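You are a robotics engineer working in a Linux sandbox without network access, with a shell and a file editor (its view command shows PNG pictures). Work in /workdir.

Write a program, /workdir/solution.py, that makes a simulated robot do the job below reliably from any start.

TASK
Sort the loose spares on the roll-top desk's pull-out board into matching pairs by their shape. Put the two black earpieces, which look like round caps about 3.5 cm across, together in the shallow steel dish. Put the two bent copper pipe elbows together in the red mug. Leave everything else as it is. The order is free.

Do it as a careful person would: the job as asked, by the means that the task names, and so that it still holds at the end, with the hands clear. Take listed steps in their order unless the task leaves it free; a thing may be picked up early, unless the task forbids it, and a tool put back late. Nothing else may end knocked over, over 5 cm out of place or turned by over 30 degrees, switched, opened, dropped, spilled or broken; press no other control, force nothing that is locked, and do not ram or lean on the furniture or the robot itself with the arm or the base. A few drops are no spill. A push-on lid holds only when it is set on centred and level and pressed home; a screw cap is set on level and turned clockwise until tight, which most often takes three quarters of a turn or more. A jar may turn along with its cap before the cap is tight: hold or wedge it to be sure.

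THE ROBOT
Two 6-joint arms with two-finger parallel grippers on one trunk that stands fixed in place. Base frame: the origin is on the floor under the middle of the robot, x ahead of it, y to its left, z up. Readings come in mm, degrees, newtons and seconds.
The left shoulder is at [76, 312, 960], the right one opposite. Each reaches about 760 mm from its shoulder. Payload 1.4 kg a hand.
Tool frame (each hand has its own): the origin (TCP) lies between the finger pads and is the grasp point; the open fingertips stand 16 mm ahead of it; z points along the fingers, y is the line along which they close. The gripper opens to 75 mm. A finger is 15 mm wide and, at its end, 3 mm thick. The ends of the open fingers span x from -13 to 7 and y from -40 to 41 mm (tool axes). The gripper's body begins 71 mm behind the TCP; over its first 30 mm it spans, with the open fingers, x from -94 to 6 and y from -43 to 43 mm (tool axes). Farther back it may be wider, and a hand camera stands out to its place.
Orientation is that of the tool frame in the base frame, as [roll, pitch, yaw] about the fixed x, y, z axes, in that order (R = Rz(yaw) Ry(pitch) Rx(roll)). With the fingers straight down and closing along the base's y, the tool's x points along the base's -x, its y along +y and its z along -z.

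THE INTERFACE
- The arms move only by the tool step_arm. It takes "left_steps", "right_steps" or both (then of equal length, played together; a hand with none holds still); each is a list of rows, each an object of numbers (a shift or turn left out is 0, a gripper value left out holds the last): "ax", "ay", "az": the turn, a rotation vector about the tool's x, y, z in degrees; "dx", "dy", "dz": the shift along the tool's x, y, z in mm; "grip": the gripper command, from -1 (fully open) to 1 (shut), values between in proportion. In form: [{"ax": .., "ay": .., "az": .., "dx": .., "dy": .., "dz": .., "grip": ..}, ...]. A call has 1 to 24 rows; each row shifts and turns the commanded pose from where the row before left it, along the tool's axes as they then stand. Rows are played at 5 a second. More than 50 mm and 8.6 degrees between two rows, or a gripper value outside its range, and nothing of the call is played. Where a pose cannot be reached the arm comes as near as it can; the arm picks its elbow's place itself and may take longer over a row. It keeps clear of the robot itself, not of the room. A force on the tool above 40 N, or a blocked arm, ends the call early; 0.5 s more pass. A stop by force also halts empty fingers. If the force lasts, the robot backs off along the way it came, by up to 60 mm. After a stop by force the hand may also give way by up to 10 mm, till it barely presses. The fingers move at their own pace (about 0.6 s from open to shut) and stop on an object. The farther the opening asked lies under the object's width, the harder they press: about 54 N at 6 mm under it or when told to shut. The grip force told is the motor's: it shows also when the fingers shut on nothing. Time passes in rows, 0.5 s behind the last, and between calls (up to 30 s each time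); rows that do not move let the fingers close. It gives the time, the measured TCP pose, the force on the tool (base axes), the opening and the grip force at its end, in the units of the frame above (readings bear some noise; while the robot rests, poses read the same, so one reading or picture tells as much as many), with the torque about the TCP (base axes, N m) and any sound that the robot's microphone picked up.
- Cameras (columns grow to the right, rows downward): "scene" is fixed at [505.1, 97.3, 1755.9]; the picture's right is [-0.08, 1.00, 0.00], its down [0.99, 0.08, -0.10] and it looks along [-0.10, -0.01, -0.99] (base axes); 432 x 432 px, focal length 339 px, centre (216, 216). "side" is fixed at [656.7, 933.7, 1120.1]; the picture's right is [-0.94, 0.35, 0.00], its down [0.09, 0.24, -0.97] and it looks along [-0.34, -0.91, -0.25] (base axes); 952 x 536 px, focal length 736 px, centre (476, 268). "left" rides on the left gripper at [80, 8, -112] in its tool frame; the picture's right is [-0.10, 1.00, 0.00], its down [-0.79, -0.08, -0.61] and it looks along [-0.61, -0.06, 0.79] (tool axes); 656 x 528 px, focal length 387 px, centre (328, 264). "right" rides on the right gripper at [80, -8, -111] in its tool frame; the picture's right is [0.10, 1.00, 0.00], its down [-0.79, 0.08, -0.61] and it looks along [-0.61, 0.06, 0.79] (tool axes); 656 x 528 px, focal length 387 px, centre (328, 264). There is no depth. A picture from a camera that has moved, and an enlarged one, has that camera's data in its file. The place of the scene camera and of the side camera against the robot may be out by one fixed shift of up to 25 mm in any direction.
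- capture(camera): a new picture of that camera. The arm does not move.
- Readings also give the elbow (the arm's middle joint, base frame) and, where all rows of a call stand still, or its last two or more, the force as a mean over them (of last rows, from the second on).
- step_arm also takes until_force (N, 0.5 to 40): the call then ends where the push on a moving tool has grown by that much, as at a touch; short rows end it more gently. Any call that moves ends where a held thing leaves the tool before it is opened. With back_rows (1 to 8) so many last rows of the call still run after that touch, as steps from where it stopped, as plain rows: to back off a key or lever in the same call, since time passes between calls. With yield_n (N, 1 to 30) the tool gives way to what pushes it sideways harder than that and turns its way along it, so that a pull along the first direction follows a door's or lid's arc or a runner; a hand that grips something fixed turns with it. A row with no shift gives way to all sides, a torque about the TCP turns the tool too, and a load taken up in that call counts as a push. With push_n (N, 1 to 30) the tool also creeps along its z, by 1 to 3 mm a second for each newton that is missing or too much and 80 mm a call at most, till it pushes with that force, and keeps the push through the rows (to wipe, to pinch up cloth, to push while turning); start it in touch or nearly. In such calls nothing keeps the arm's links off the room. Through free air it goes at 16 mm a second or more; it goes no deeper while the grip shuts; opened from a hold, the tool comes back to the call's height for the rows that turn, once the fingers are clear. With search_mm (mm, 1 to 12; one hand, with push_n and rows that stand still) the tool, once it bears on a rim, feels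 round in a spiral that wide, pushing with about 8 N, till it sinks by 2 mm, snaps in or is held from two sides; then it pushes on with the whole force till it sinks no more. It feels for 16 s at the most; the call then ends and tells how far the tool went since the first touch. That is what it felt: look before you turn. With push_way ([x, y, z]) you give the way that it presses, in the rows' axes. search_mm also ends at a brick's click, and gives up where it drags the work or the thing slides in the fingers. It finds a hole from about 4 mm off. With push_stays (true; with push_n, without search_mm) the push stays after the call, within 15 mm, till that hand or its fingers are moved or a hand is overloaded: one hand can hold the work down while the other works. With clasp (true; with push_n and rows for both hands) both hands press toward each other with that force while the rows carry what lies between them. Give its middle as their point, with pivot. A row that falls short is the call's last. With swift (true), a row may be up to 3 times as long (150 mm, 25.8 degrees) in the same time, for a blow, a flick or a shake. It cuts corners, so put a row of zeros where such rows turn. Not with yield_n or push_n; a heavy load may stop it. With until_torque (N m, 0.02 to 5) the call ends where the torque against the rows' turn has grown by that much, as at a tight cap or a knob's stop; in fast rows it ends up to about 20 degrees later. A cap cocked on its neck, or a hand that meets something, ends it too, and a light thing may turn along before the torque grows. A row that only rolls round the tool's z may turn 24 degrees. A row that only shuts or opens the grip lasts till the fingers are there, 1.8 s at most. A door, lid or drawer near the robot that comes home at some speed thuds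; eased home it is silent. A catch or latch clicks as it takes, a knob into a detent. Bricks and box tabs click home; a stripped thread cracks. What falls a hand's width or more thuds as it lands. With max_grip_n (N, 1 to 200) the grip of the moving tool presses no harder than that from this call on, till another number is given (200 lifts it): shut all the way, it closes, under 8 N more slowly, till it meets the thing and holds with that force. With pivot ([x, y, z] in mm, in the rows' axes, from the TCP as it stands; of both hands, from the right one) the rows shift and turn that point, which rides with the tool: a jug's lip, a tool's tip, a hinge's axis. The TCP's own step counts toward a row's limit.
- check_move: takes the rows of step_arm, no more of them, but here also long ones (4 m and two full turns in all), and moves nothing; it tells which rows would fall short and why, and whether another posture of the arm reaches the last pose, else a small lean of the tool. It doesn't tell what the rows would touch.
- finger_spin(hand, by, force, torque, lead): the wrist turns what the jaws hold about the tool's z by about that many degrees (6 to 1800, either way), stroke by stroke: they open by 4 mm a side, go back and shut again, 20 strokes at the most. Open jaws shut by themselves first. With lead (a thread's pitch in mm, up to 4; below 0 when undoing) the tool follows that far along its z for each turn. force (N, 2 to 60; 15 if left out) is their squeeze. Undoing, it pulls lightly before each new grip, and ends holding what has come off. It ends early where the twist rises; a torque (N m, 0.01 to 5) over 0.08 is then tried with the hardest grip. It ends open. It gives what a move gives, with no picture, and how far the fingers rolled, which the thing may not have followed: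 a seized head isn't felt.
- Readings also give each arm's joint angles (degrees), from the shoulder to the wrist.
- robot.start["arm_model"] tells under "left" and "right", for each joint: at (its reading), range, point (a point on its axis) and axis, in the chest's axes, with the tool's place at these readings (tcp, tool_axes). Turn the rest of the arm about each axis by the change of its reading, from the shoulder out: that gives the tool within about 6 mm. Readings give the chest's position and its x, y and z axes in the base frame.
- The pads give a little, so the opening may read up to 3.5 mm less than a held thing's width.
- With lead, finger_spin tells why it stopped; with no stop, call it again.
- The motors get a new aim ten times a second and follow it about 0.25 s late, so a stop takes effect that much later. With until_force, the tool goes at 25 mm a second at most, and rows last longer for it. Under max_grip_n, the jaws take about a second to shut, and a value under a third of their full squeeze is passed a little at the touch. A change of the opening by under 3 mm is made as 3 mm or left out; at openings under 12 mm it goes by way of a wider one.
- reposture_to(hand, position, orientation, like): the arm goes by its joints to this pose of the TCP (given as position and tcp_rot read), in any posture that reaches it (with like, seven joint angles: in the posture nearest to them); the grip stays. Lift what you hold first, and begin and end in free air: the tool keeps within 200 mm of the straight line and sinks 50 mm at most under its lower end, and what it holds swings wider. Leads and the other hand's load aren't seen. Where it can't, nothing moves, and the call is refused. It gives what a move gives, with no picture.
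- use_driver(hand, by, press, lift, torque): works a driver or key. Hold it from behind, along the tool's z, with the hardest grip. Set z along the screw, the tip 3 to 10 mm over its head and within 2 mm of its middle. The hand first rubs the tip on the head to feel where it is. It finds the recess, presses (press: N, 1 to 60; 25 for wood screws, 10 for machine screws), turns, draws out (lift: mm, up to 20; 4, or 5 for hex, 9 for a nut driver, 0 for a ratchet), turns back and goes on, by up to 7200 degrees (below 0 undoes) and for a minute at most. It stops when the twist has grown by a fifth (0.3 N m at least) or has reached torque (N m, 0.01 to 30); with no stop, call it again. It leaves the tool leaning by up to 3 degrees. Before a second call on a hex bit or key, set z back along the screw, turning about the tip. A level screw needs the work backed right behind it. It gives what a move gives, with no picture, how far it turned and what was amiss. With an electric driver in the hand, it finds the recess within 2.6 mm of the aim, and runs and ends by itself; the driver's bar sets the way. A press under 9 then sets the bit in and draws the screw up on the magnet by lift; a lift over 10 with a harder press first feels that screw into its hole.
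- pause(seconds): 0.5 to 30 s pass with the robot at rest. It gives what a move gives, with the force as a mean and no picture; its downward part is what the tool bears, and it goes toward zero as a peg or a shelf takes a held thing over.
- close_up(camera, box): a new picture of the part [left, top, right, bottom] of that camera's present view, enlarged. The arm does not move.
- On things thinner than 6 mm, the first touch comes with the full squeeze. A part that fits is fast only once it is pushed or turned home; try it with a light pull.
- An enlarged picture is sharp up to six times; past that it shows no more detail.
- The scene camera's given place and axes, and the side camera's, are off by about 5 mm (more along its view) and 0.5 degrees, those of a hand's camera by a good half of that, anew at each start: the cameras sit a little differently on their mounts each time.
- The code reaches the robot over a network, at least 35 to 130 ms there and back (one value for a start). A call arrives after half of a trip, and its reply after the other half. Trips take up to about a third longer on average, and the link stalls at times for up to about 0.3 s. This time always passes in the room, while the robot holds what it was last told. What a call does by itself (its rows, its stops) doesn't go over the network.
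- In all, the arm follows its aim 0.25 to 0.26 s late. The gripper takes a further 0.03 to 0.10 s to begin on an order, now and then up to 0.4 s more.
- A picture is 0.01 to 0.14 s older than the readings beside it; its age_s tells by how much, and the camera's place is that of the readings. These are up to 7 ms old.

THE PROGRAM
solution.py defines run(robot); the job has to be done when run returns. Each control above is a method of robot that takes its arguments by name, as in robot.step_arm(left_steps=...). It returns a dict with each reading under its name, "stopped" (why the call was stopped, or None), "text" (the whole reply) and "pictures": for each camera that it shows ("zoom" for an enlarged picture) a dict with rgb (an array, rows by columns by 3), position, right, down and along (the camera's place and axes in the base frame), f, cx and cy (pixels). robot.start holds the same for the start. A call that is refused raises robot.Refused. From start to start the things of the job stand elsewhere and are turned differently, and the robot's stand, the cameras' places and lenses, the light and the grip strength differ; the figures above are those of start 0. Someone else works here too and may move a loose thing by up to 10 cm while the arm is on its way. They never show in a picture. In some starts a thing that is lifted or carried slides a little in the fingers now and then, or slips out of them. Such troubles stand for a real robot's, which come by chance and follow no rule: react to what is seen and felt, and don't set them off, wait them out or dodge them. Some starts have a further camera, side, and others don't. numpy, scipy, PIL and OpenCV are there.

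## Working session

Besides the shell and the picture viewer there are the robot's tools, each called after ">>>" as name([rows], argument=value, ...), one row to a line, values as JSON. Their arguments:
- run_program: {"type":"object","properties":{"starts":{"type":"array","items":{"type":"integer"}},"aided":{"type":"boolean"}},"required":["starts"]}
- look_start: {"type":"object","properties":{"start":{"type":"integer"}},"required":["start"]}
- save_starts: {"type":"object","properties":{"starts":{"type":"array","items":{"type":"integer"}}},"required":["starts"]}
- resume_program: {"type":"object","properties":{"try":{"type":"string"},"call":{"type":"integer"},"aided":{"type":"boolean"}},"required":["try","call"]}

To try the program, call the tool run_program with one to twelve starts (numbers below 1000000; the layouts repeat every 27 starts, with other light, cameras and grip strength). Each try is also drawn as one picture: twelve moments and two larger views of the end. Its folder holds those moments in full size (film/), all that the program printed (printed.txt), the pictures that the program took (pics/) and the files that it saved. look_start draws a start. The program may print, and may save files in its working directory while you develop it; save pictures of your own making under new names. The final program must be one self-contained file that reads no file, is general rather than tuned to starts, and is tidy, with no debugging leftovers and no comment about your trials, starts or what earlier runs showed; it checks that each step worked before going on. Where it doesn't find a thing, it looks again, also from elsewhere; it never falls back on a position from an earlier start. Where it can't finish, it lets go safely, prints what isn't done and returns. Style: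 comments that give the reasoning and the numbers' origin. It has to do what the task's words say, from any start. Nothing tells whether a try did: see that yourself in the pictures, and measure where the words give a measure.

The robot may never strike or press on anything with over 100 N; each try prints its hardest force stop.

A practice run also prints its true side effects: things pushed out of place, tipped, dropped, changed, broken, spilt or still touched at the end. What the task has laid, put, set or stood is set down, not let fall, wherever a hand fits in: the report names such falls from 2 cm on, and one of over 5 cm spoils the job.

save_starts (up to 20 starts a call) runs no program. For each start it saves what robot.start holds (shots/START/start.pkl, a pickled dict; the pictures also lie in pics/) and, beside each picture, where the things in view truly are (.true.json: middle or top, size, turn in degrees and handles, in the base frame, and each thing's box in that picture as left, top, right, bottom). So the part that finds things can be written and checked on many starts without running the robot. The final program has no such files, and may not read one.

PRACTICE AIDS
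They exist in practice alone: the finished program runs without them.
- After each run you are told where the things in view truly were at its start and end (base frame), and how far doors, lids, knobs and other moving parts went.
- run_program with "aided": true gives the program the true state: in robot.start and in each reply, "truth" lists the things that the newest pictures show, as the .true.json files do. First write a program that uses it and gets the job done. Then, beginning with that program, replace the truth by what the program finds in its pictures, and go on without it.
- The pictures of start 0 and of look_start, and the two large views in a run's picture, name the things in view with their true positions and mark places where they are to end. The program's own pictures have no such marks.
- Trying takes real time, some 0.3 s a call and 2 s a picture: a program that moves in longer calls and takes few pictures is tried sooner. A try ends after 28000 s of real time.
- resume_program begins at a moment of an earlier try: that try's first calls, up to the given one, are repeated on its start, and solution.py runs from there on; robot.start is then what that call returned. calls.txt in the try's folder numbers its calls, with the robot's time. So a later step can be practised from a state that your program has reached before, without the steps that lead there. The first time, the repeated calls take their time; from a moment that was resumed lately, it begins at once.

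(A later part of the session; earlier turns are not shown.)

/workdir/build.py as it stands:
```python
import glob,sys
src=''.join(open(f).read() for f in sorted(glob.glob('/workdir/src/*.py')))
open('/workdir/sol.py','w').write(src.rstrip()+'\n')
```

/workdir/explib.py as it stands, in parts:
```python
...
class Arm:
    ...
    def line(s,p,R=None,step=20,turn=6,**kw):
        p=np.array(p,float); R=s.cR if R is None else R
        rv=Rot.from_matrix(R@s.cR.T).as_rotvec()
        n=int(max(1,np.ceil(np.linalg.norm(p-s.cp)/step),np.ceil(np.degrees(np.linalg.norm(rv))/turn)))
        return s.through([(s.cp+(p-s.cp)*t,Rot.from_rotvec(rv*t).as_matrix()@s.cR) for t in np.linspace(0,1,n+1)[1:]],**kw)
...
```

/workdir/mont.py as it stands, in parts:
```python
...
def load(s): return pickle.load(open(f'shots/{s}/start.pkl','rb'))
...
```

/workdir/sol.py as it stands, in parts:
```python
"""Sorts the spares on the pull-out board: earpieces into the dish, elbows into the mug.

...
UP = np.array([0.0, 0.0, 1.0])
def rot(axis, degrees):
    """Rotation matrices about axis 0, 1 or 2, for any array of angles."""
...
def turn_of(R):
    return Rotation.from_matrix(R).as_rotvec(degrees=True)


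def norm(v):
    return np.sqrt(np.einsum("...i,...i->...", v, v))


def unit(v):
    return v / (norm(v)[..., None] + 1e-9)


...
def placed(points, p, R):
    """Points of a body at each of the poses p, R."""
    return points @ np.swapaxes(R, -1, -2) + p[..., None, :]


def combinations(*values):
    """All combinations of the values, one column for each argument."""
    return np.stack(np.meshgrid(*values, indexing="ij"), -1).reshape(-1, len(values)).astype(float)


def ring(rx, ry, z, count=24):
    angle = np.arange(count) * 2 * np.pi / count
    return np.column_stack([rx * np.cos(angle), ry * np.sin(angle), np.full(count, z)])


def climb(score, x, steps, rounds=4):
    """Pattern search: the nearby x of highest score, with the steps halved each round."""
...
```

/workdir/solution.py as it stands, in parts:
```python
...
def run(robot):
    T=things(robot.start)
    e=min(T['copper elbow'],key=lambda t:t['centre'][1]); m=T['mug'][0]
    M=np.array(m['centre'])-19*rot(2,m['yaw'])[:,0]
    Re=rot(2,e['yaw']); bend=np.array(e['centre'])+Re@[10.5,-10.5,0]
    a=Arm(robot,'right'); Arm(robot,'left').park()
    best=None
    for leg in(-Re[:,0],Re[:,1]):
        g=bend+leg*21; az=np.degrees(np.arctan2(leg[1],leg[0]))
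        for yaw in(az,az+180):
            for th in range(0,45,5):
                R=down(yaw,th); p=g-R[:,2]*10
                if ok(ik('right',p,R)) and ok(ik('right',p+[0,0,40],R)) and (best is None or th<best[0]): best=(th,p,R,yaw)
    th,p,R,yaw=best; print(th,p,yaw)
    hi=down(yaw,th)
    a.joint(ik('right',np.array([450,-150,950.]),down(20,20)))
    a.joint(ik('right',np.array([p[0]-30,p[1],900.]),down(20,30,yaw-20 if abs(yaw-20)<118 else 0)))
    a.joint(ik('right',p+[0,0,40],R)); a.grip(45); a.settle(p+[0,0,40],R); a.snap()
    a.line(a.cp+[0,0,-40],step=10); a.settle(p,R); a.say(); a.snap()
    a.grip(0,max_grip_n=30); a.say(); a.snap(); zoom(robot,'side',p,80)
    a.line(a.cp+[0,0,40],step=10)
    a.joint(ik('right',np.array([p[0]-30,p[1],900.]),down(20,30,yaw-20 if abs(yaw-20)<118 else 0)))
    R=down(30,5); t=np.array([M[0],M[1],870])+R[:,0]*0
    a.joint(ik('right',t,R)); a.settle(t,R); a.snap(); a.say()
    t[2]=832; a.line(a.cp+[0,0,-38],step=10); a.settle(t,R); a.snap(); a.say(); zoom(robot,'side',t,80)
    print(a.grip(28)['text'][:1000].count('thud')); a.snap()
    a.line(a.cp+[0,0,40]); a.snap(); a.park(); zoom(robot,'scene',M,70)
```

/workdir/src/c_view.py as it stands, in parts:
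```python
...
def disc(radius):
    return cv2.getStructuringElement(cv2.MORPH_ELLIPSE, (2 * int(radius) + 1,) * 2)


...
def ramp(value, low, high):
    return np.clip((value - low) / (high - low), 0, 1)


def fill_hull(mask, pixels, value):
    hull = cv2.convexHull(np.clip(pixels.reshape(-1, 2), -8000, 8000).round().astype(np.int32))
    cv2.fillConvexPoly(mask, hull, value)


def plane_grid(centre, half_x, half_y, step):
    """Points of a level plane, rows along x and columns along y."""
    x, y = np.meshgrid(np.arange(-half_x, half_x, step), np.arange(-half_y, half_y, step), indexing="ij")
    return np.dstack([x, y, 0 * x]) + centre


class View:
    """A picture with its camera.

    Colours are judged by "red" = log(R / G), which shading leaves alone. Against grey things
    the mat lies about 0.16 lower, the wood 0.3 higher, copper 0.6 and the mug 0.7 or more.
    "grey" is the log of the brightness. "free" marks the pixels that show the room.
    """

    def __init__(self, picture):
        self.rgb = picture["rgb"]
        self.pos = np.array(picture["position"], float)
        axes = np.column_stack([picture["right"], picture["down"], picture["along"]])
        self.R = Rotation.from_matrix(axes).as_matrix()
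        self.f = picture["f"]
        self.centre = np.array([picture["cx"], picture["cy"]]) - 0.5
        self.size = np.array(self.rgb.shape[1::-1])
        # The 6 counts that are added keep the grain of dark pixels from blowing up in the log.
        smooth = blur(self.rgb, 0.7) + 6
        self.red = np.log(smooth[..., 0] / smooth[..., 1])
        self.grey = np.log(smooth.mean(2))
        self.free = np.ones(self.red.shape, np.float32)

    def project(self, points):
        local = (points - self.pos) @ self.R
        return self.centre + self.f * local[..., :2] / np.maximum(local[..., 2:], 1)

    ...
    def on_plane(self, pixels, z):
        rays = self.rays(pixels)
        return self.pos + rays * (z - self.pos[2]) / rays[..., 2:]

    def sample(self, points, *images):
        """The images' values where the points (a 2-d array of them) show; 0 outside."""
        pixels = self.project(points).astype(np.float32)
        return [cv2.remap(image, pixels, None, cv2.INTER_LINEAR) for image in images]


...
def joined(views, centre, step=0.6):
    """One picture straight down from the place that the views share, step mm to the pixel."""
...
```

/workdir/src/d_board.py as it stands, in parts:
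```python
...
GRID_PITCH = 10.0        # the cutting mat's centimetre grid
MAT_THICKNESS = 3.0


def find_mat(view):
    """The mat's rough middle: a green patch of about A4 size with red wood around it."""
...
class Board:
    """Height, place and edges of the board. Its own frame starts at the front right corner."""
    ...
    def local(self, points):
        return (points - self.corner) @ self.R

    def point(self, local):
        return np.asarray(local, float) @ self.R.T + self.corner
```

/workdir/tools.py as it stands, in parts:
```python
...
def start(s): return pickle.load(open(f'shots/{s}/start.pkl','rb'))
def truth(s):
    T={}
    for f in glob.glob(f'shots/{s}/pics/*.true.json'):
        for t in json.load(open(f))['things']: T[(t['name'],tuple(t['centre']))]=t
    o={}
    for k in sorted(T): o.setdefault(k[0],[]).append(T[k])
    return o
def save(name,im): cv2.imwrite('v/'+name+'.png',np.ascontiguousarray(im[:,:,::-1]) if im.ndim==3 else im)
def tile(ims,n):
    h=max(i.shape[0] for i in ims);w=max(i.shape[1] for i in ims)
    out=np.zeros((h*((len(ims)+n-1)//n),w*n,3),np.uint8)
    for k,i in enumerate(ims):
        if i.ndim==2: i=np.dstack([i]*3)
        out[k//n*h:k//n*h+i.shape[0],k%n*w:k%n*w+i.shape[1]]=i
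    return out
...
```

View /workdir/v/a.png

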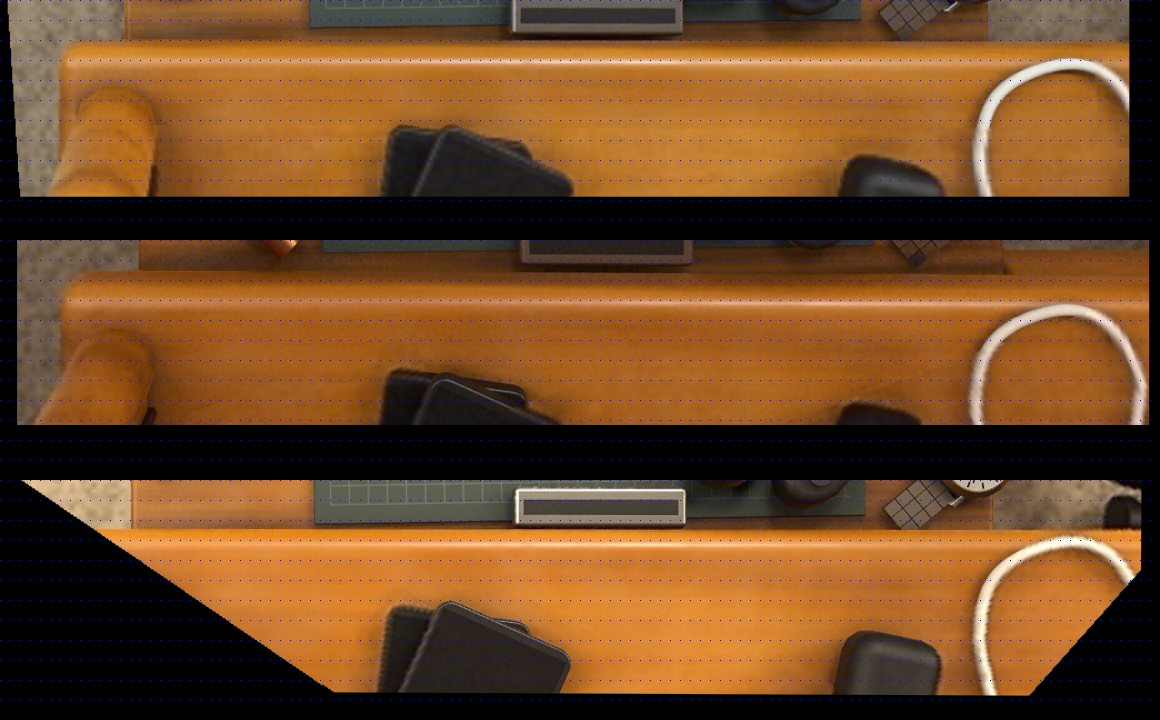

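```bash
cd /workdir/src; python3 - <<'E'
s=open('c_view.py').read()
s=s.replace('''    "grey" is the log of the brightness. "free" marks the pixels that show the room.
''','''    "yellow" = log(G / B) tells copper from the mug's glaze, "grey" is the log of the
    brightness, and "free" marks the pixels that show the room and not the hand.
''')
s=s.replace('''        self.grey = np.log(smooth.mean(2))
''','''        self.yellow = np.log(smooth[..., 1] / smooth[..., 2])
        self.grey = np.log(smooth.mean(2))
''')
open('c_view.py','w').write(s)
E
cat > e_things.py <<'E'
# ---------------------------------------------------------------- the things
# All sizes were measured in enlarged pictures. A thing's pose is p and R; p is its middle
# (an elbow's: the point where the axes of its legs meet; a container's: the rim's middle).

class Thing:
    """A shape whose outline can be fitted to a picture."""

    def __init__(self, p, yaw=0.0, score=0.0):
        self.p, self.R, self.score = np.array(p, float), rot(2, yaw), score

    @property
    def yaw(self):
        return float(np.degrees(np.arctan2(self.R[1, 0], self.R[0, 0])))

    def surface(self):
        return placed(self.points, self.p, self.R)

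    def match(self, view, p, R, gap):
        """How well the picture shows the outline at these poses (up to 1), and the part in sight."""
        edge, outward = self.outline(view.pos, p, R)
        inside = view.sample(edge - gap * outward, view.red, view.grey, view.free)
        outside = view.sample(edge + gap * outward, view.red, view.grey, view.free)
        weight = inside[2] * outside[2]
        evidence = np.tanh(self.contrast(inside[0] - outside[0], inside[1] - outside[1]))
        seen = weight.mean(1)
        return (evidence * weight).mean(1) / np.maximum(seen, 0.4), seen

    def fitted(self, view, reach, yaw_reach):
        """A copy at the best place within reach mm and yaw_reach degrees, at the same height."""
        def score(x, gap):
            return self.match(view, self.p + x * (1, 1, 0), rot(2, x[:, 2]) @ self.R, gap)[0]

        shifts = np.arange(-reach, reach + 0.1, 3.0)
        coarse = combinations(shifts, shifts, np.arange(-yaw_reach, yaw_reach + 0.1, 15))
        x = coarse[np.argmax(score(coarse, 3.0))]
        x, _ = climb(lambda x: score(x, 2.5), x, (2, 2, 8 * bool(yaw_reach)), 2)
        x, best = climb(lambda x: score(x, 1.3), x, (1, 1, 4 * bool(yaw_reach)), 3)
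        found = copy.copy(self)
        found.p, found.R, found.score = self.p + x * (1, 1, 0), rot(2, x[2]) @ self.R, best
        return found


class Elbow(Thing):
    """An 18 mm pipe. Its legs run along x and y and end 31 mm from where their axes meet."""

    name = "copper elbow"
    radius, leg, bend = 9.0, 31.0, 11.0
    half_height = radius
    _angles = np.radians([0, 22.5, 45, 67.5, 90])
    axis = np.array([(x, 0, 0) for x in (31, 27, 23, 19, 15)]
                    + list(np.column_stack([11 - 11 * np.sin(_angles), 11 - 11 * np.cos(_angles), 0 * _angles]))
                    + [(0, y, 0) for y in (15, 19, 23, 27, 31)], float)
    along = unit(np.gradient(axis, axis=0))
    _round = ring(radius, radius, 0, 8)
    points = (axis[::2, None] + _round[:, :1] * np.cross(along, UP)[::2, None] + _round[:, 1:2] * UP).reshape(-1, 3)

    @property
    def middle(self):
        return self.p + self.R @ (8, 8, 0)

    def outline(self, eye, p, R):
        axis, along = placed(self.axis, p, R), placed(self.along, 0 * p, R)
        sight = unit(axis - eye)
        side = unit(np.cross(along, sight))
        edge, outward = [axis[:, 1:-1] + s * self.radius * side[:, 1:-1] for s in (1, -1)], []
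        outward += [side[:, 1:-1], -side[:, 1:-1]]
        for end, sign in ((0, -1), (-1, 1)):
            # Of an end's circle, the half that bulges out in the picture belongs to the outline.
            tip = sign * along[:, end]
            out = unit(tip - sight[:, end] * (tip * sight[:, end]).sum(-1, keepdims=True))
            bulge = np.cross(tip, side[:, end])
            bulge = bulge * np.sign((bulge * out).sum(-1, keepdims=True))
            across = np.array([-0.7, -0.35, 0, 0.35, 0.7])[:, None]
            edge.append(axis[:, end, None] + self.radius * (across * side[:, end, None]
                                                            + np.sqrt(1 - across ** 2) * bulge[:, None]))
            outward.append(np.repeat(out[:, None], len(across), 1))
        return np.concatenate(edge, 1), np.concatenate(outward, 1)

    @staticmethod
    def contrast(red, grey):
        return red / 0.2

    def distance(self, points):
        x, y, z = np.moveaxis((points - self.p) @ self.R, -1, 0)
        far, near = np.maximum(x, y), np.minimum(x, y)
        in_bend = np.hypot(x - self.bend, y - self.bend) - self.bend
        radial = np.hypot(np.where(far < self.bend, in_bend, near), z) - self.radius
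        return box_distance(radial, far - self.leg)


class Earpiece(Thing):
    """An oval barrel, 35 by 45 mm and 25 mm high, narrow along x."""

    name = "earpiece"
    half_height = 12.5
    # Width (as a share of the widest) against height.
    profile = ((0.72, -12.5), (0.92, -8.0), (1.0, -2.5), (0.9, 4.0), (0.72, 9.5), (0.35, 12.5))
    points = np.concatenate([ring(17.5 * width, 22.5 * width, z, 16) for width, z in profile])

    @property
    def middle(self):
        return self.p

    def outline(self, eye, p, R):
        sight = unit(p - eye)
        side = unit(np.cross(sight, (1.0, 0.3, 0.2)))
        circle = ring(1, 1, 0, 28)
        outward = circle[:, :1] * side[:, None] + circle[:, 1:2] * np.cross(sight, side)[:, None]
        # The outline passes through the farthest point of the body in each direction.
        n = outward @ R
        width, height = np.array(self.profile).T
        oval = np.hypot(17.5 * n[..., 0], 22.5 * n[..., 1]) + 1e-6
        level = np.argmax(oval[..., None] * width + n[..., 2:] * height, -1)
        farthest = np.stack([17.5 ** 2 * n[..., 0] * width[level] / oval,
                             22.5 ** 2 * n[..., 1] * width[level] / oval, height[level]], -1)
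        return farthest @ np.swapaxes(R, 1, 2) + p[:, None], outward

    @staticmethod
    def contrast(red, grey):
        return np.abs(red) / 0.12 - grey / 0.4

    def distance(self, points):
        x, y, z = np.moveaxis((points - self.p) @ self.R, -1, 0)
        width, height = np.array(self.profile).T
        level = np.hypot(x / 17.5, y / 22.5) + 1e-6
        radial = np.hypot(x, y) * (1 - np.interp(z, height, width) / level)
        return box_distance(radial, np.abs(z) - self.half_height)


class Container(Thing):
    """Round, open at the top, and found by its rim."""

    def outline(self, eye, p, R):
        outward = ring(1, 1, 0, 60)
        return p[:, None] + self.sighted_radius * outward, outward

    def off_axis(self, points):
        return norm((points - self.p)[..., :2])


class Dish(Container):
    name = "steel dish"
    height, sighted_radius, floor_radius = 42.0, 75.0, 62.0
    points = np.concatenate([ring(76, 76, 0), ring(68, 68, -height)])

    @property
    def floor(self):
        return self.p[2] - self.height + 2

    @staticmethod
    def contrast(red, grey):
        return np.abs(red) / 0.12 + np.abs(grey) / 0.6

    def distance(self, points):
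        """To the wall, which flares from 64 mm radius at the foot to 74 mm at the rim."""
        z = points[..., 2] - self.p[2]
        radius = np.interp(z, (-self.height, 0), (64, 74))
        return box_distance(np.abs(self.off_axis(points) - radius) - 2, z)


class Mug(Container):
    """Its x axis points along the handle. The edge sighted is that of the white inside."""

    name = "red mug"
    height, sighted_radius, inner_radius = 96.0, 37.7, 34.5
    points = np.concatenate([ring(41, 41, 0), ring(43, 43, -height)])
    handle = combinations((38, 80), (-9, 9), (-8, -80))

    @property
    def floor(self):
        return self.p[2] - self.height + 9

    @staticmethod
    def contrast(red, grey):
        return -red / 0.3 + grey / 0.8

    def distance(self, points):
        x, y, z = np.moveaxis((points - self.p) @ self.R, -1, 0)
        # The mug may stand 4 degrees aslant on the mat's edge, so the wall thickens downward.
        wall = box_distance(np.abs(np.hypot(x, y) - 37.5) - 2.5 + 0.04 * np.minimum(z, 0), z - 1)
        return np.minimum(wall, box_distance(np.abs(x - 59) - 21, np.abs(y) - 9, z + 8))


def box_distance(*sides):
    """Signed distance to the region where all the given signed distances are negative."""
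    outside = np.sqrt(sum(np.maximum(side, 0) ** 2 for side in sides))
    deepest = sides[0]
    for side in sides[1:]:
        deepest = np.maximum(deepest, side)
    return outside + np.minimum(deepest, 0)


def peaks(score, points, lowest, apart, count):
    """The points of the highest scores above lowest, at least apart mm from each other."""
    score, found = score.copy(), []
    while len(found) < count and score.max() > lowest:
        found.append(points.reshape(-1, 3)[np.argmax(score)])
        score[norm(points - found[-1]) < apart] = lowest
    return found


def mean_in(image, outer, inner=0):
    """The image's mean over a disc or ring around each pixel."""
    kernel = disc(outer).astype(np.float32)
    if inner:
        kernel -= np.pad(disc(inner), int(outer) - int(inner))
    return cv2.filter2D(image.astype(np.float32), -1, kernel / kernel.sum(), borderType=cv2.BORDER_CONSTANT)


def hiding(view, *bodies):
    """A copy of the view in which the pixels that these convex bodies cover don't count."""
    view = copy.copy(view)
    view.free = view.free.copy()
    for body in bodies:
        fill_hull(view.free, view.project(body), 0)
    return view


class Finder:
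    """Finds the things anywhere on the board, in a picture of any camera whose pose is right.

    Colour gives a few candidates, and the fit of the outline decides. mat_red and mat_grey
    are the mat's levels in this picture, against which the colours are judged.
    """

    STEP = 2.0

    def __init__(self, board, view, mat_red, mat_grey):
        self.board, self.view, self.mat_red, self.mat_grey = board, view, mat_red, mat_grey

    def layer(self, view, height):
        """The picture laid out on a level plane over the board."""
        points = self.board.point(plane_grid(np.array([150, self.board.width / 2, height]), 190, 270, self.STEP))
        red, yellow, grey, free = view.sample(points, view.red, view.yellow, view.grey, view.free)
        return points, red - self.mat_red, yellow, grey - self.mat_grey, free > 0.99

    def dish(self):
        points, red, _, _, free = self.layer(self.view, MAT_THICKNESS + Dish.height)
        steel = free * ramp(red, 0.02, 0.08) * ramp(red, 0.42, 0.32)
        score = mean_in(steel, 35) - mean_in(steel, 46, 40)
        fits = [Dish(p).fitted(self.view, 18, 0) for p in peaks(score, points, 0.15, 30, 3)]
        return max((dish for dish in fits if dish.score > 0.6), key=lambda dish: dish.score, default=None)

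    def mug(self):
        points, red, _, _, free = self.layer(self.view, Mug.height)
        glaze = free * ramp(red, 0.55, 0.85)
        score = np.sqrt(mean_in(glaze, 23, 18).clip(0) * mean_in(free * ramp(red, 0.42, 0.32), 17).clip(0) ** 4)
        fits = [Mug(p).fitted(self.view, 12, 0) for p in peaks(score, points, 0.03, 16, 5)]
        mug = max((mug for mug in fits if mug.score > 0.6), key=lambda mug: mug.score, default=None)
        if mug:
            # The handle is where a spoke over the top of a handle shows the most of the red glaze.
            yaws = np.arange(0, 360, 4)
            spokes = placed(combinations(range(50, 72, 3), (-3, 0, 3), (-18,)), mug.p[None], rot(2, yaws))
            view = self.view
            red, yellow = view.sample(spokes, view.red, view.yellow)
            mug.R = rot(2, yaws[np.argmax(np.minimum(red - yellow, 0.6).mean(1))])
        return mug

    def lying(self, kind, seed, dish):
        """The thing fitted near the seed, at the height of what it lies on."""
        height = self.board.surface_height(seed, dish) + kind.half_height
        thing = kind(self.view.on_plane(self.view.project(seed), height))
        return thing

    def elbows(self, dish, mug):
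        view = hiding(self.view, mug.surface(), placed(mug.handle, mug.p, mug.R)) if mug else self.view
        points, red, _, _, free = self.layer(view, Elbow.radius)
        on_board = self.board.inside(points) > -10
        copper = (free & on_board) * ramp(red - cv2.medianBlur(ramp(red, 0, 1).__mul__(255).astype(np.uint8), 31) / 255, 0.08, 0.25) * (red > 0.45)
        found = []
        for seed in peaks(mean_in(copper, 9), points, 0.12, 25, 6):
            z = self.board.surface_height(seed, dish) + Elbow.radius
            fits = [Elbow((*(seed - rot(2, yaw) @ (8, 8, 0))[:2], z), yaw).fitted(view, 12, 15)
                    for yaw in range(0, 360, 45)]
            found.append(max(fits, key=lambda elbow: elbow.score))
        return distinct(found, 0.55, 15)

    def earpieces(self, dish, mug):
        view = hiding(self.view, mug.surface()) if mug else self.view
        points, red, _, grey, free = self.layer(view, Earpiece.half_height + MAT_THICKNESS)
        on_board = self.board.inside(points) > -5
        black = (free & on_board) * ramp(red, 0.02, 0.08) * ramp(red, 0.45, 0.35) * ramp(grey, 0.15, -0.15)
        found = []
        for seed in peaks(mean_in(black, 8), points, 0.4, 22, 6):
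            z = self.board.surface_height(seed, dish) + Earpiece.half_height
            found.append(Earpiece((*seed[:2], z)).fitted(view, 9, 90))
        return distinct(found, 0.55, 25)


def distinct(things, lowest, apart):
    """The things that fit well enough, best first, each counted once."""
    kept = []
    for thing in sorted(things, key=lambda thing: -thing.score):
        if thing.score > lowest and all(norm(thing.middle - other.middle) > apart for other in kept):
            kept.append(thing)
    return kept


E
python3 - <<'E'
s=open('/workdir/src/d_board.py').read()
s=s.rstrip()+'''

    def inside(self, points):
        """How far the points lie inside the edges of the board's open part."""
        x, y, _ = np.moveaxis(self.local(points), -1, 0)
        return np.minimum(np.minimum(x, DESK_EDGE - x), np.minimum(y, self.width - y))

    def surface_height(self, point, dish):
        if dish and dish.off_axis(point) < dish.floor_radius:
            return dish.floor
        return self.mat_z if np.all(np.abs(self.local(point) - self.local(self.mat))[:2] < (100, 145)) else self.z


'''
s=s.replace("MAT_THICKNESS = 3.0\n","MAT_THICKNESS = 3.0\nDESK_EDGE = 276.0\n")
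open('/workdir/src/d_board.py','w').write(s)
E
cd ..; python3 build.py; cat > t1.py <<'E'
from tools import *
import sol as S,time
np.set_printoptions(precision=1)
def draw(v,things,im=None):
    im=np.clip(v.rgb,0,255).astype(np.uint8).copy() if im is None else im
    for t in things:
        if t is None: continue
        e,o=t.outline(v.pos,t.p[None],t.R[None])
        for u in v.project(e[0]): cv2.circle(im,(int(round(u[0]*8)),int(round(u[1]*8))),8,(0,255,255),-1,cv2.LINE_AA,3)
        if isinstance(t,S.Mug): cv2.line(im,*[tuple(int(x) for x in v.project(t.p+t.R@[r,0,-18])) for r in(40,78)],(0,255,0))
        u=v.project(t.p);cv2.putText(im,'%.2f'%t.score,(int(u[0]),int(u[1])),0,0.5,(255,255,0))
    return im
if __name__=='__main__':
  ims=[]
  for s in(2,7,11):
    L=pickle.load(open(f'runs/005_start{s}/log.pkl','rb'));T=truth(s);D=np.array(T['steel parts dish'][0]['centre'])
    Z=[S.View(e['pic']) for e in L if e.get('cam')=='scene']
    t0=time.time()
    m,c=S.find_mat(Z[0]); top=S.joined(Z,m+(-20,-10,0)); b=S.Board(top,m)
    F=S.Finder(b,top,b.mat_red,b.mat_grey); d=F.dish(); g=F.mug(); el=F.elbows(d,g); ea=F.earpieces(d,g)
    print(s,time.time()-t0,'dish',d.p-D,'mug',g.p-T['mug'][0]['centre']+19*S.rot(2,T['mug'][0]['yaw'])[:,0],g.yaw)
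    for e in el:
        c=e.p+e.R@[10.5,10.5,0]; t=min(T['copper elbow'],key=lambda t:np.linalg.norm(c-t['centre'])); print('  elbow',c,c-t['centre'],(e.yaw-t['yaw'])%360)
    for e in ea:
        c=e.p; t=min(T['earpiece'],key=lambda t:np.linalg.norm(c-t['centre'])); print('  ear',c,c-t['centre'],(e.yaw-t['yaw']+90)%180-90)
    ims.append(draw(top,[d,g]+el+ea)[50:650,30:970])
  save('a',tile(ims,2))
E
python3 t1.py
```

```text
2 2.0633935928344727 dish [ 7.7 -1.2 31.1] mug [ 5.7 -5.3 58.1] -108.00000000000001
  elbow [520.2 250.2 754.1] [ 7.2 -0.8 10.1] 89.0
  elbow [ 638.6 -152.3  754.1] [ 6.6 -1.3 10.1] 90.0
  ear [654.4 168.5 760.6] [ 7.4 -1.5 10.6] 1.0
  ear [642.2 126.  760.6] [ 7.2 -1.   9.6] -6.0
7 2.425530433654785 dish [ 3.6  0.5 33.5] mug [ 2.6 -3.  60.5] -91.99999999999999
  elbow [501.9 239.9 756.5] [ 3.9  1.9 12.5] 90.0
  elbow [ 697.8 -109.5  756.5] [ 2.8  0.5 12.5] 93.0
  ear [688.6 128.  763. ] [ 3.6  1.  12. ] 3.0
  ear [700.3 170.7 763. ] [ 4.3  0.7 13. ] -1.0
11 1.9636929035186768 dish [-6.4  9.4 31.1] mug [-7.8  5.3 58.1] -144.0
  elbow [483.6 298.9 754.1] [-8.4  9.9 10.1] 89.99999999999999
  elbow [572.5 -84.9 754.1] [-5.5 10.1 10.1] 89.99999999999999
  ear [589.2 229.4 760.6] [-7.8  9.4 10.6] -1.0
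  ear [577.4 186.6 760.6] [-7.6  9.6  9.6] -2.0
  ear [409.  128.3 757.6] [-176.   -48.7    6.6] -63.0
```

View /workdir/v/a.png

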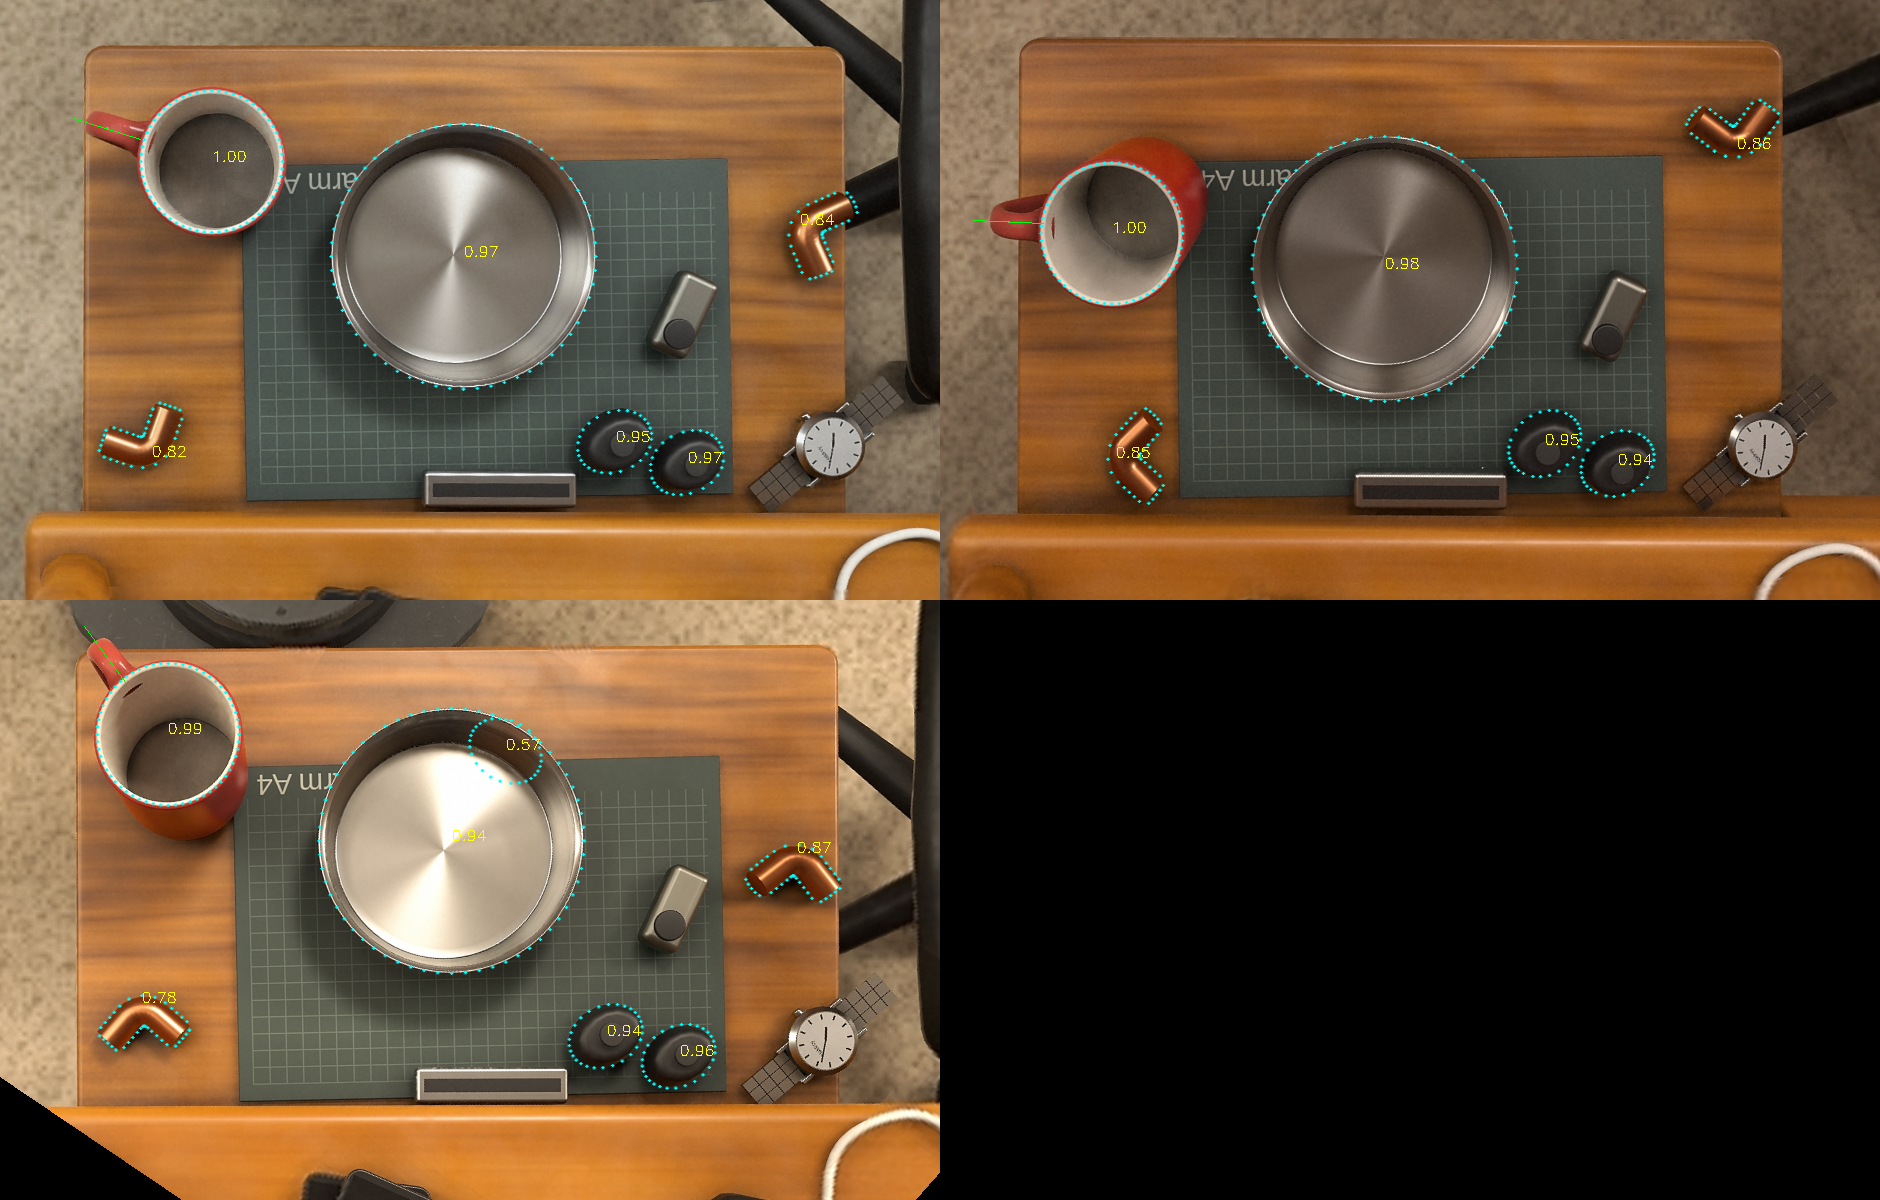

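```bash
cd /workdir/src; cat > b_arm.py <<'E'
# ---------------------------------------------------------------- arm and hand
# Link sizes and joint ranges are those of robot.start["arm_model"], without its idle third
# joint: base, shoulder, elbow, wrist pitch, wrist yaw, roll. The two arms mirror each other.

SIDE = {"left": 1, "right": -1}
JOINT_LOW = np.array([-148, -88, 20, -88, 2, -118.0])   # the elbow is straight at 13.8
JOINT_HIGH = np.array([173, 118, 175, 88, 178, 118.0])
SHOULDER_OUT, UPPER_ARM, FOREARM, WRIST = 20.0, 264.0, np.array([-60.0, 0, 245]), 73.8
WRIST_TO_TCP = np.array([44.0, 0, 166.5])
FINGERS_DOWN = np.diag([-1.0, 1, -1])
FULL_OPENING = 75.0


def arm_base(hand):
    return np.array([60.0, 300 * SIDE[hand], 960])


def forward(hand, q):
    """The tool's pose at the joint angles q."""
    side = SIDE[hand]
    base = rot(2, -side * q[..., 0])
    upper = base @ rot(1, q[..., 1])
    fore = upper @ rot(1, q[..., 2])
    wrist = fore @ rot(1, q[..., 3])
    R = wrist @ rot(1, -180) @ rot(0, side * (q[..., 4] - 90)) @ rot(2, side * q[..., 5]) @ FINGERS_DOWN
    p = (arm_base(hand) + SHOULDER_OUT * base[..., 0] + UPPER_ARM * upper[..., 2] + fore @ FOREARM
         + WRIST * wrist[..., 2] + R @ WRIST_TO_TCP)
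    return p, R


def inverse(hand, p, R):
    """The joint angles of a pose; NaN where the arm is too short."""
    side = SIDE[hand]
    wrist = p - R @ WRIST_TO_TCP - arm_base(hand)
    heading = np.degrees(np.arctan2(wrist[..., 1], wrist[..., 0]))
    M = rot(2, -heading) @ R @ FINGERS_DOWN
    pitch = np.arctan2(M[..., 0, 2], M[..., 2, 2]) + np.pi
    yaw = np.arcsin(np.clip(-M[..., 1, 2], -1, 1))
    roll = np.arctan2(M[..., 1, 0], M[..., 1, 1])
    out = norm(wrist[..., :2]) - SHOULDER_OUT - WRIST * np.sin(pitch)
    up = wrist[..., 2] - WRIST * np.cos(pitch)
    length = norm(FOREARM)
    cosine = (out ** 2 + up ** 2 - UPPER_ARM ** 2 - length ** 2) / (2 * UPPER_ARM * length)
    bend = np.arccos(np.where(np.abs(cosine) <= 1, cosine, np.nan))
    shoulder = np.arctan2(out, up) - np.arctan2(length * np.sin(bend), UPPER_ARM + length * np.cos(bend))
    elbow = bend + np.arctan2(-FOREARM[0], FOREARM[2])
    angles = np.degrees([shoulder, elbow, pitch - shoulder - elbow, np.pi / 2 + side * yaw, side * roll])
    return np.stack([-side * heading, *angles], -1)


def joint_margin(q):
    """Degrees to the nearest joint limit; far below zero for a pose out of reach."""
    return np.nan_to_num(np.minimum(q - JOINT_LOW, JOINT_HIGH - q).min(-1), nan=-99)


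# A finger is a wedge, measured in pictures from the side: its edge toward the camera is
# straight, at x = 7. Rows: z in the tool frame, x of the slanting edge, thickness.
FINGER = np.array([(-70, -95, 22), (-56, -95, 22), (-47, -95, 19), (-41, -75, 17), (-34, -57, 14),
                   (-24, -44, 10.5), (-12, -33, 6.5), (8, -13, 3.7), (16, -5, 2.5)])
FINGER_FRONT, FINGER_TIP = 7.0, 16.0
BODY = combinations((-94, 7), (-43, 43), (-101, -62))


def finger_points(spacing):
    """Points on the skin of the finger on the +y side, with its pad at y = 0."""
    points = []
    z = FINGER_TIP
    while z > FINGER[0, 0]:
        back, thickness = (np.interp(z, FINGER[:, 0], FINGER[:, i]) for i in (1, 2))
        step = spacing * (1 + (FINGER_TIP - z) / 50)  # finest at the tips, where room is tightest
        xs = np.linspace(back, FINGER_FRONT, int((FINGER_FRONT - back) / (1.5 * step)) + 2)
        points += [(x, thickness, z) for x in xs] + [(x, 0, z) for x in xs[[0, -1]]]
        z -= step
    return np.array(points)


def body_points(hand, spacing):
    """Points on the gripper's body, its motor, the wrist, and the camera on its rod."""
    box = combinations(*[np.linspace(low, high, int((high - low) / spacing) + 2)
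                         for low, high in zip(BODY[0], BODY[-1])])
    shell = box[np.any((box == BODY[0]) | (box == BODY[-1]), 1)]
    motor = [ring(36, 36, z, 8) + (-44, 0, 0) for z in (-120, -160, -200)]
    camera = np.array([83, 8 * SIDE[hand], -115])
    rod = [np.array([-10, 0, -125]) * (1 - t) + camera * t + (0, y, 7) for t in (0.3, 0.5, 0.7) for y in (-6, 6)]
    return np.concatenate([shell, *motor, rod, camera + combinations(*[(-12, 12)] * 3) @ rot(1, 37.7)])


class HandShape:
    def __init__(self, hand, spacing):
        self.finger, self.body = finger_points(spacing), body_points(hand, 4 * spacing)

    def fingers(self, opening):
        one = self.finger + (0, opening / 2, 0)
        return np.concatenate([one, one * (1, -1, 1)])

    def points(self, opening):
        return np.concatenate([self.fingers(opening), self.body])


def hand_hulls(opening):
    """Convex parts, in the tool frame, that together cover what the hand camera sees of the hand."""
    hulls = [BODY]
    for side in (1, -1):
        for levels in (FINGER[:7], FINGER[6:]):
            hulls.append(np.array([(x, side * (opening / 2 + y), z) for z, back, thickness in levels
                                   for x in (back, FINGER_FRONT) for y in (0, thickness)]))
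    return hulls


E
cd ..; python3 build.py; cat > t2.py <<'E'
from tools import *
import sol as S
def pose(r,h): return np.array(r[h+'_position'],float),Rot.from_euler('xyz',r[h+'_tcp_rot'],degrees=True).as_matrix()
ims=[]
for s in(2,7):
    L=pickle.load(open(f'runs/005_start{s}/log.pkl','rb'))
    for h in('left','right'):
        E=[e for e in L if e.get('cam')==h]
        C=[]
        for e in E:
            p,R=pose(e['r'],h); v=S.View(e['pic']); C.append([*((v.pos-p)@R),*S.turn_of(R.T@v.R)])
        print(h,np.round(np.mean(C,0),2).tolist(),np.round(np.std(C,0),2).tolist())
        e=E[2];p,R=pose(e['r'],h); v=S.View(e['pic']); im=v.rgb.copy()
        for hull in S.hand_hulls(e['r'][h+'_width']):
            cv2.polylines(im,[cv2.convexHull(v.project(S.placed(hull,p,R)).round().astype(np.int32))],True,(0,255,255))
        ims.append(im[130:])
save('a',tile(ims,2))
E
python3 t2.py
```

```text
left [80.15, 8.31, -111.53, -28.51, -31.34, 91.76] [0.53, 0.27, 0.25, 0.08, 0.08, 0.04]
right [79.91, -7.68, -111.49, -30.61, -27.74, 81.07] [0.31, 0.14, 0.12, 0.05, 0.06, 0.04]
left [80.4, 7.94, -111.79, -28.47, -31.38, 91.81] [0.32, 0.53, 0.25, 0.03, 0.09, 0.04]
right [80.24, -7.58, -111.67, -30.61, -27.8, 81.11] [0.25, 0.24, 0.11, 0.06, 0.04, 0.03]
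```

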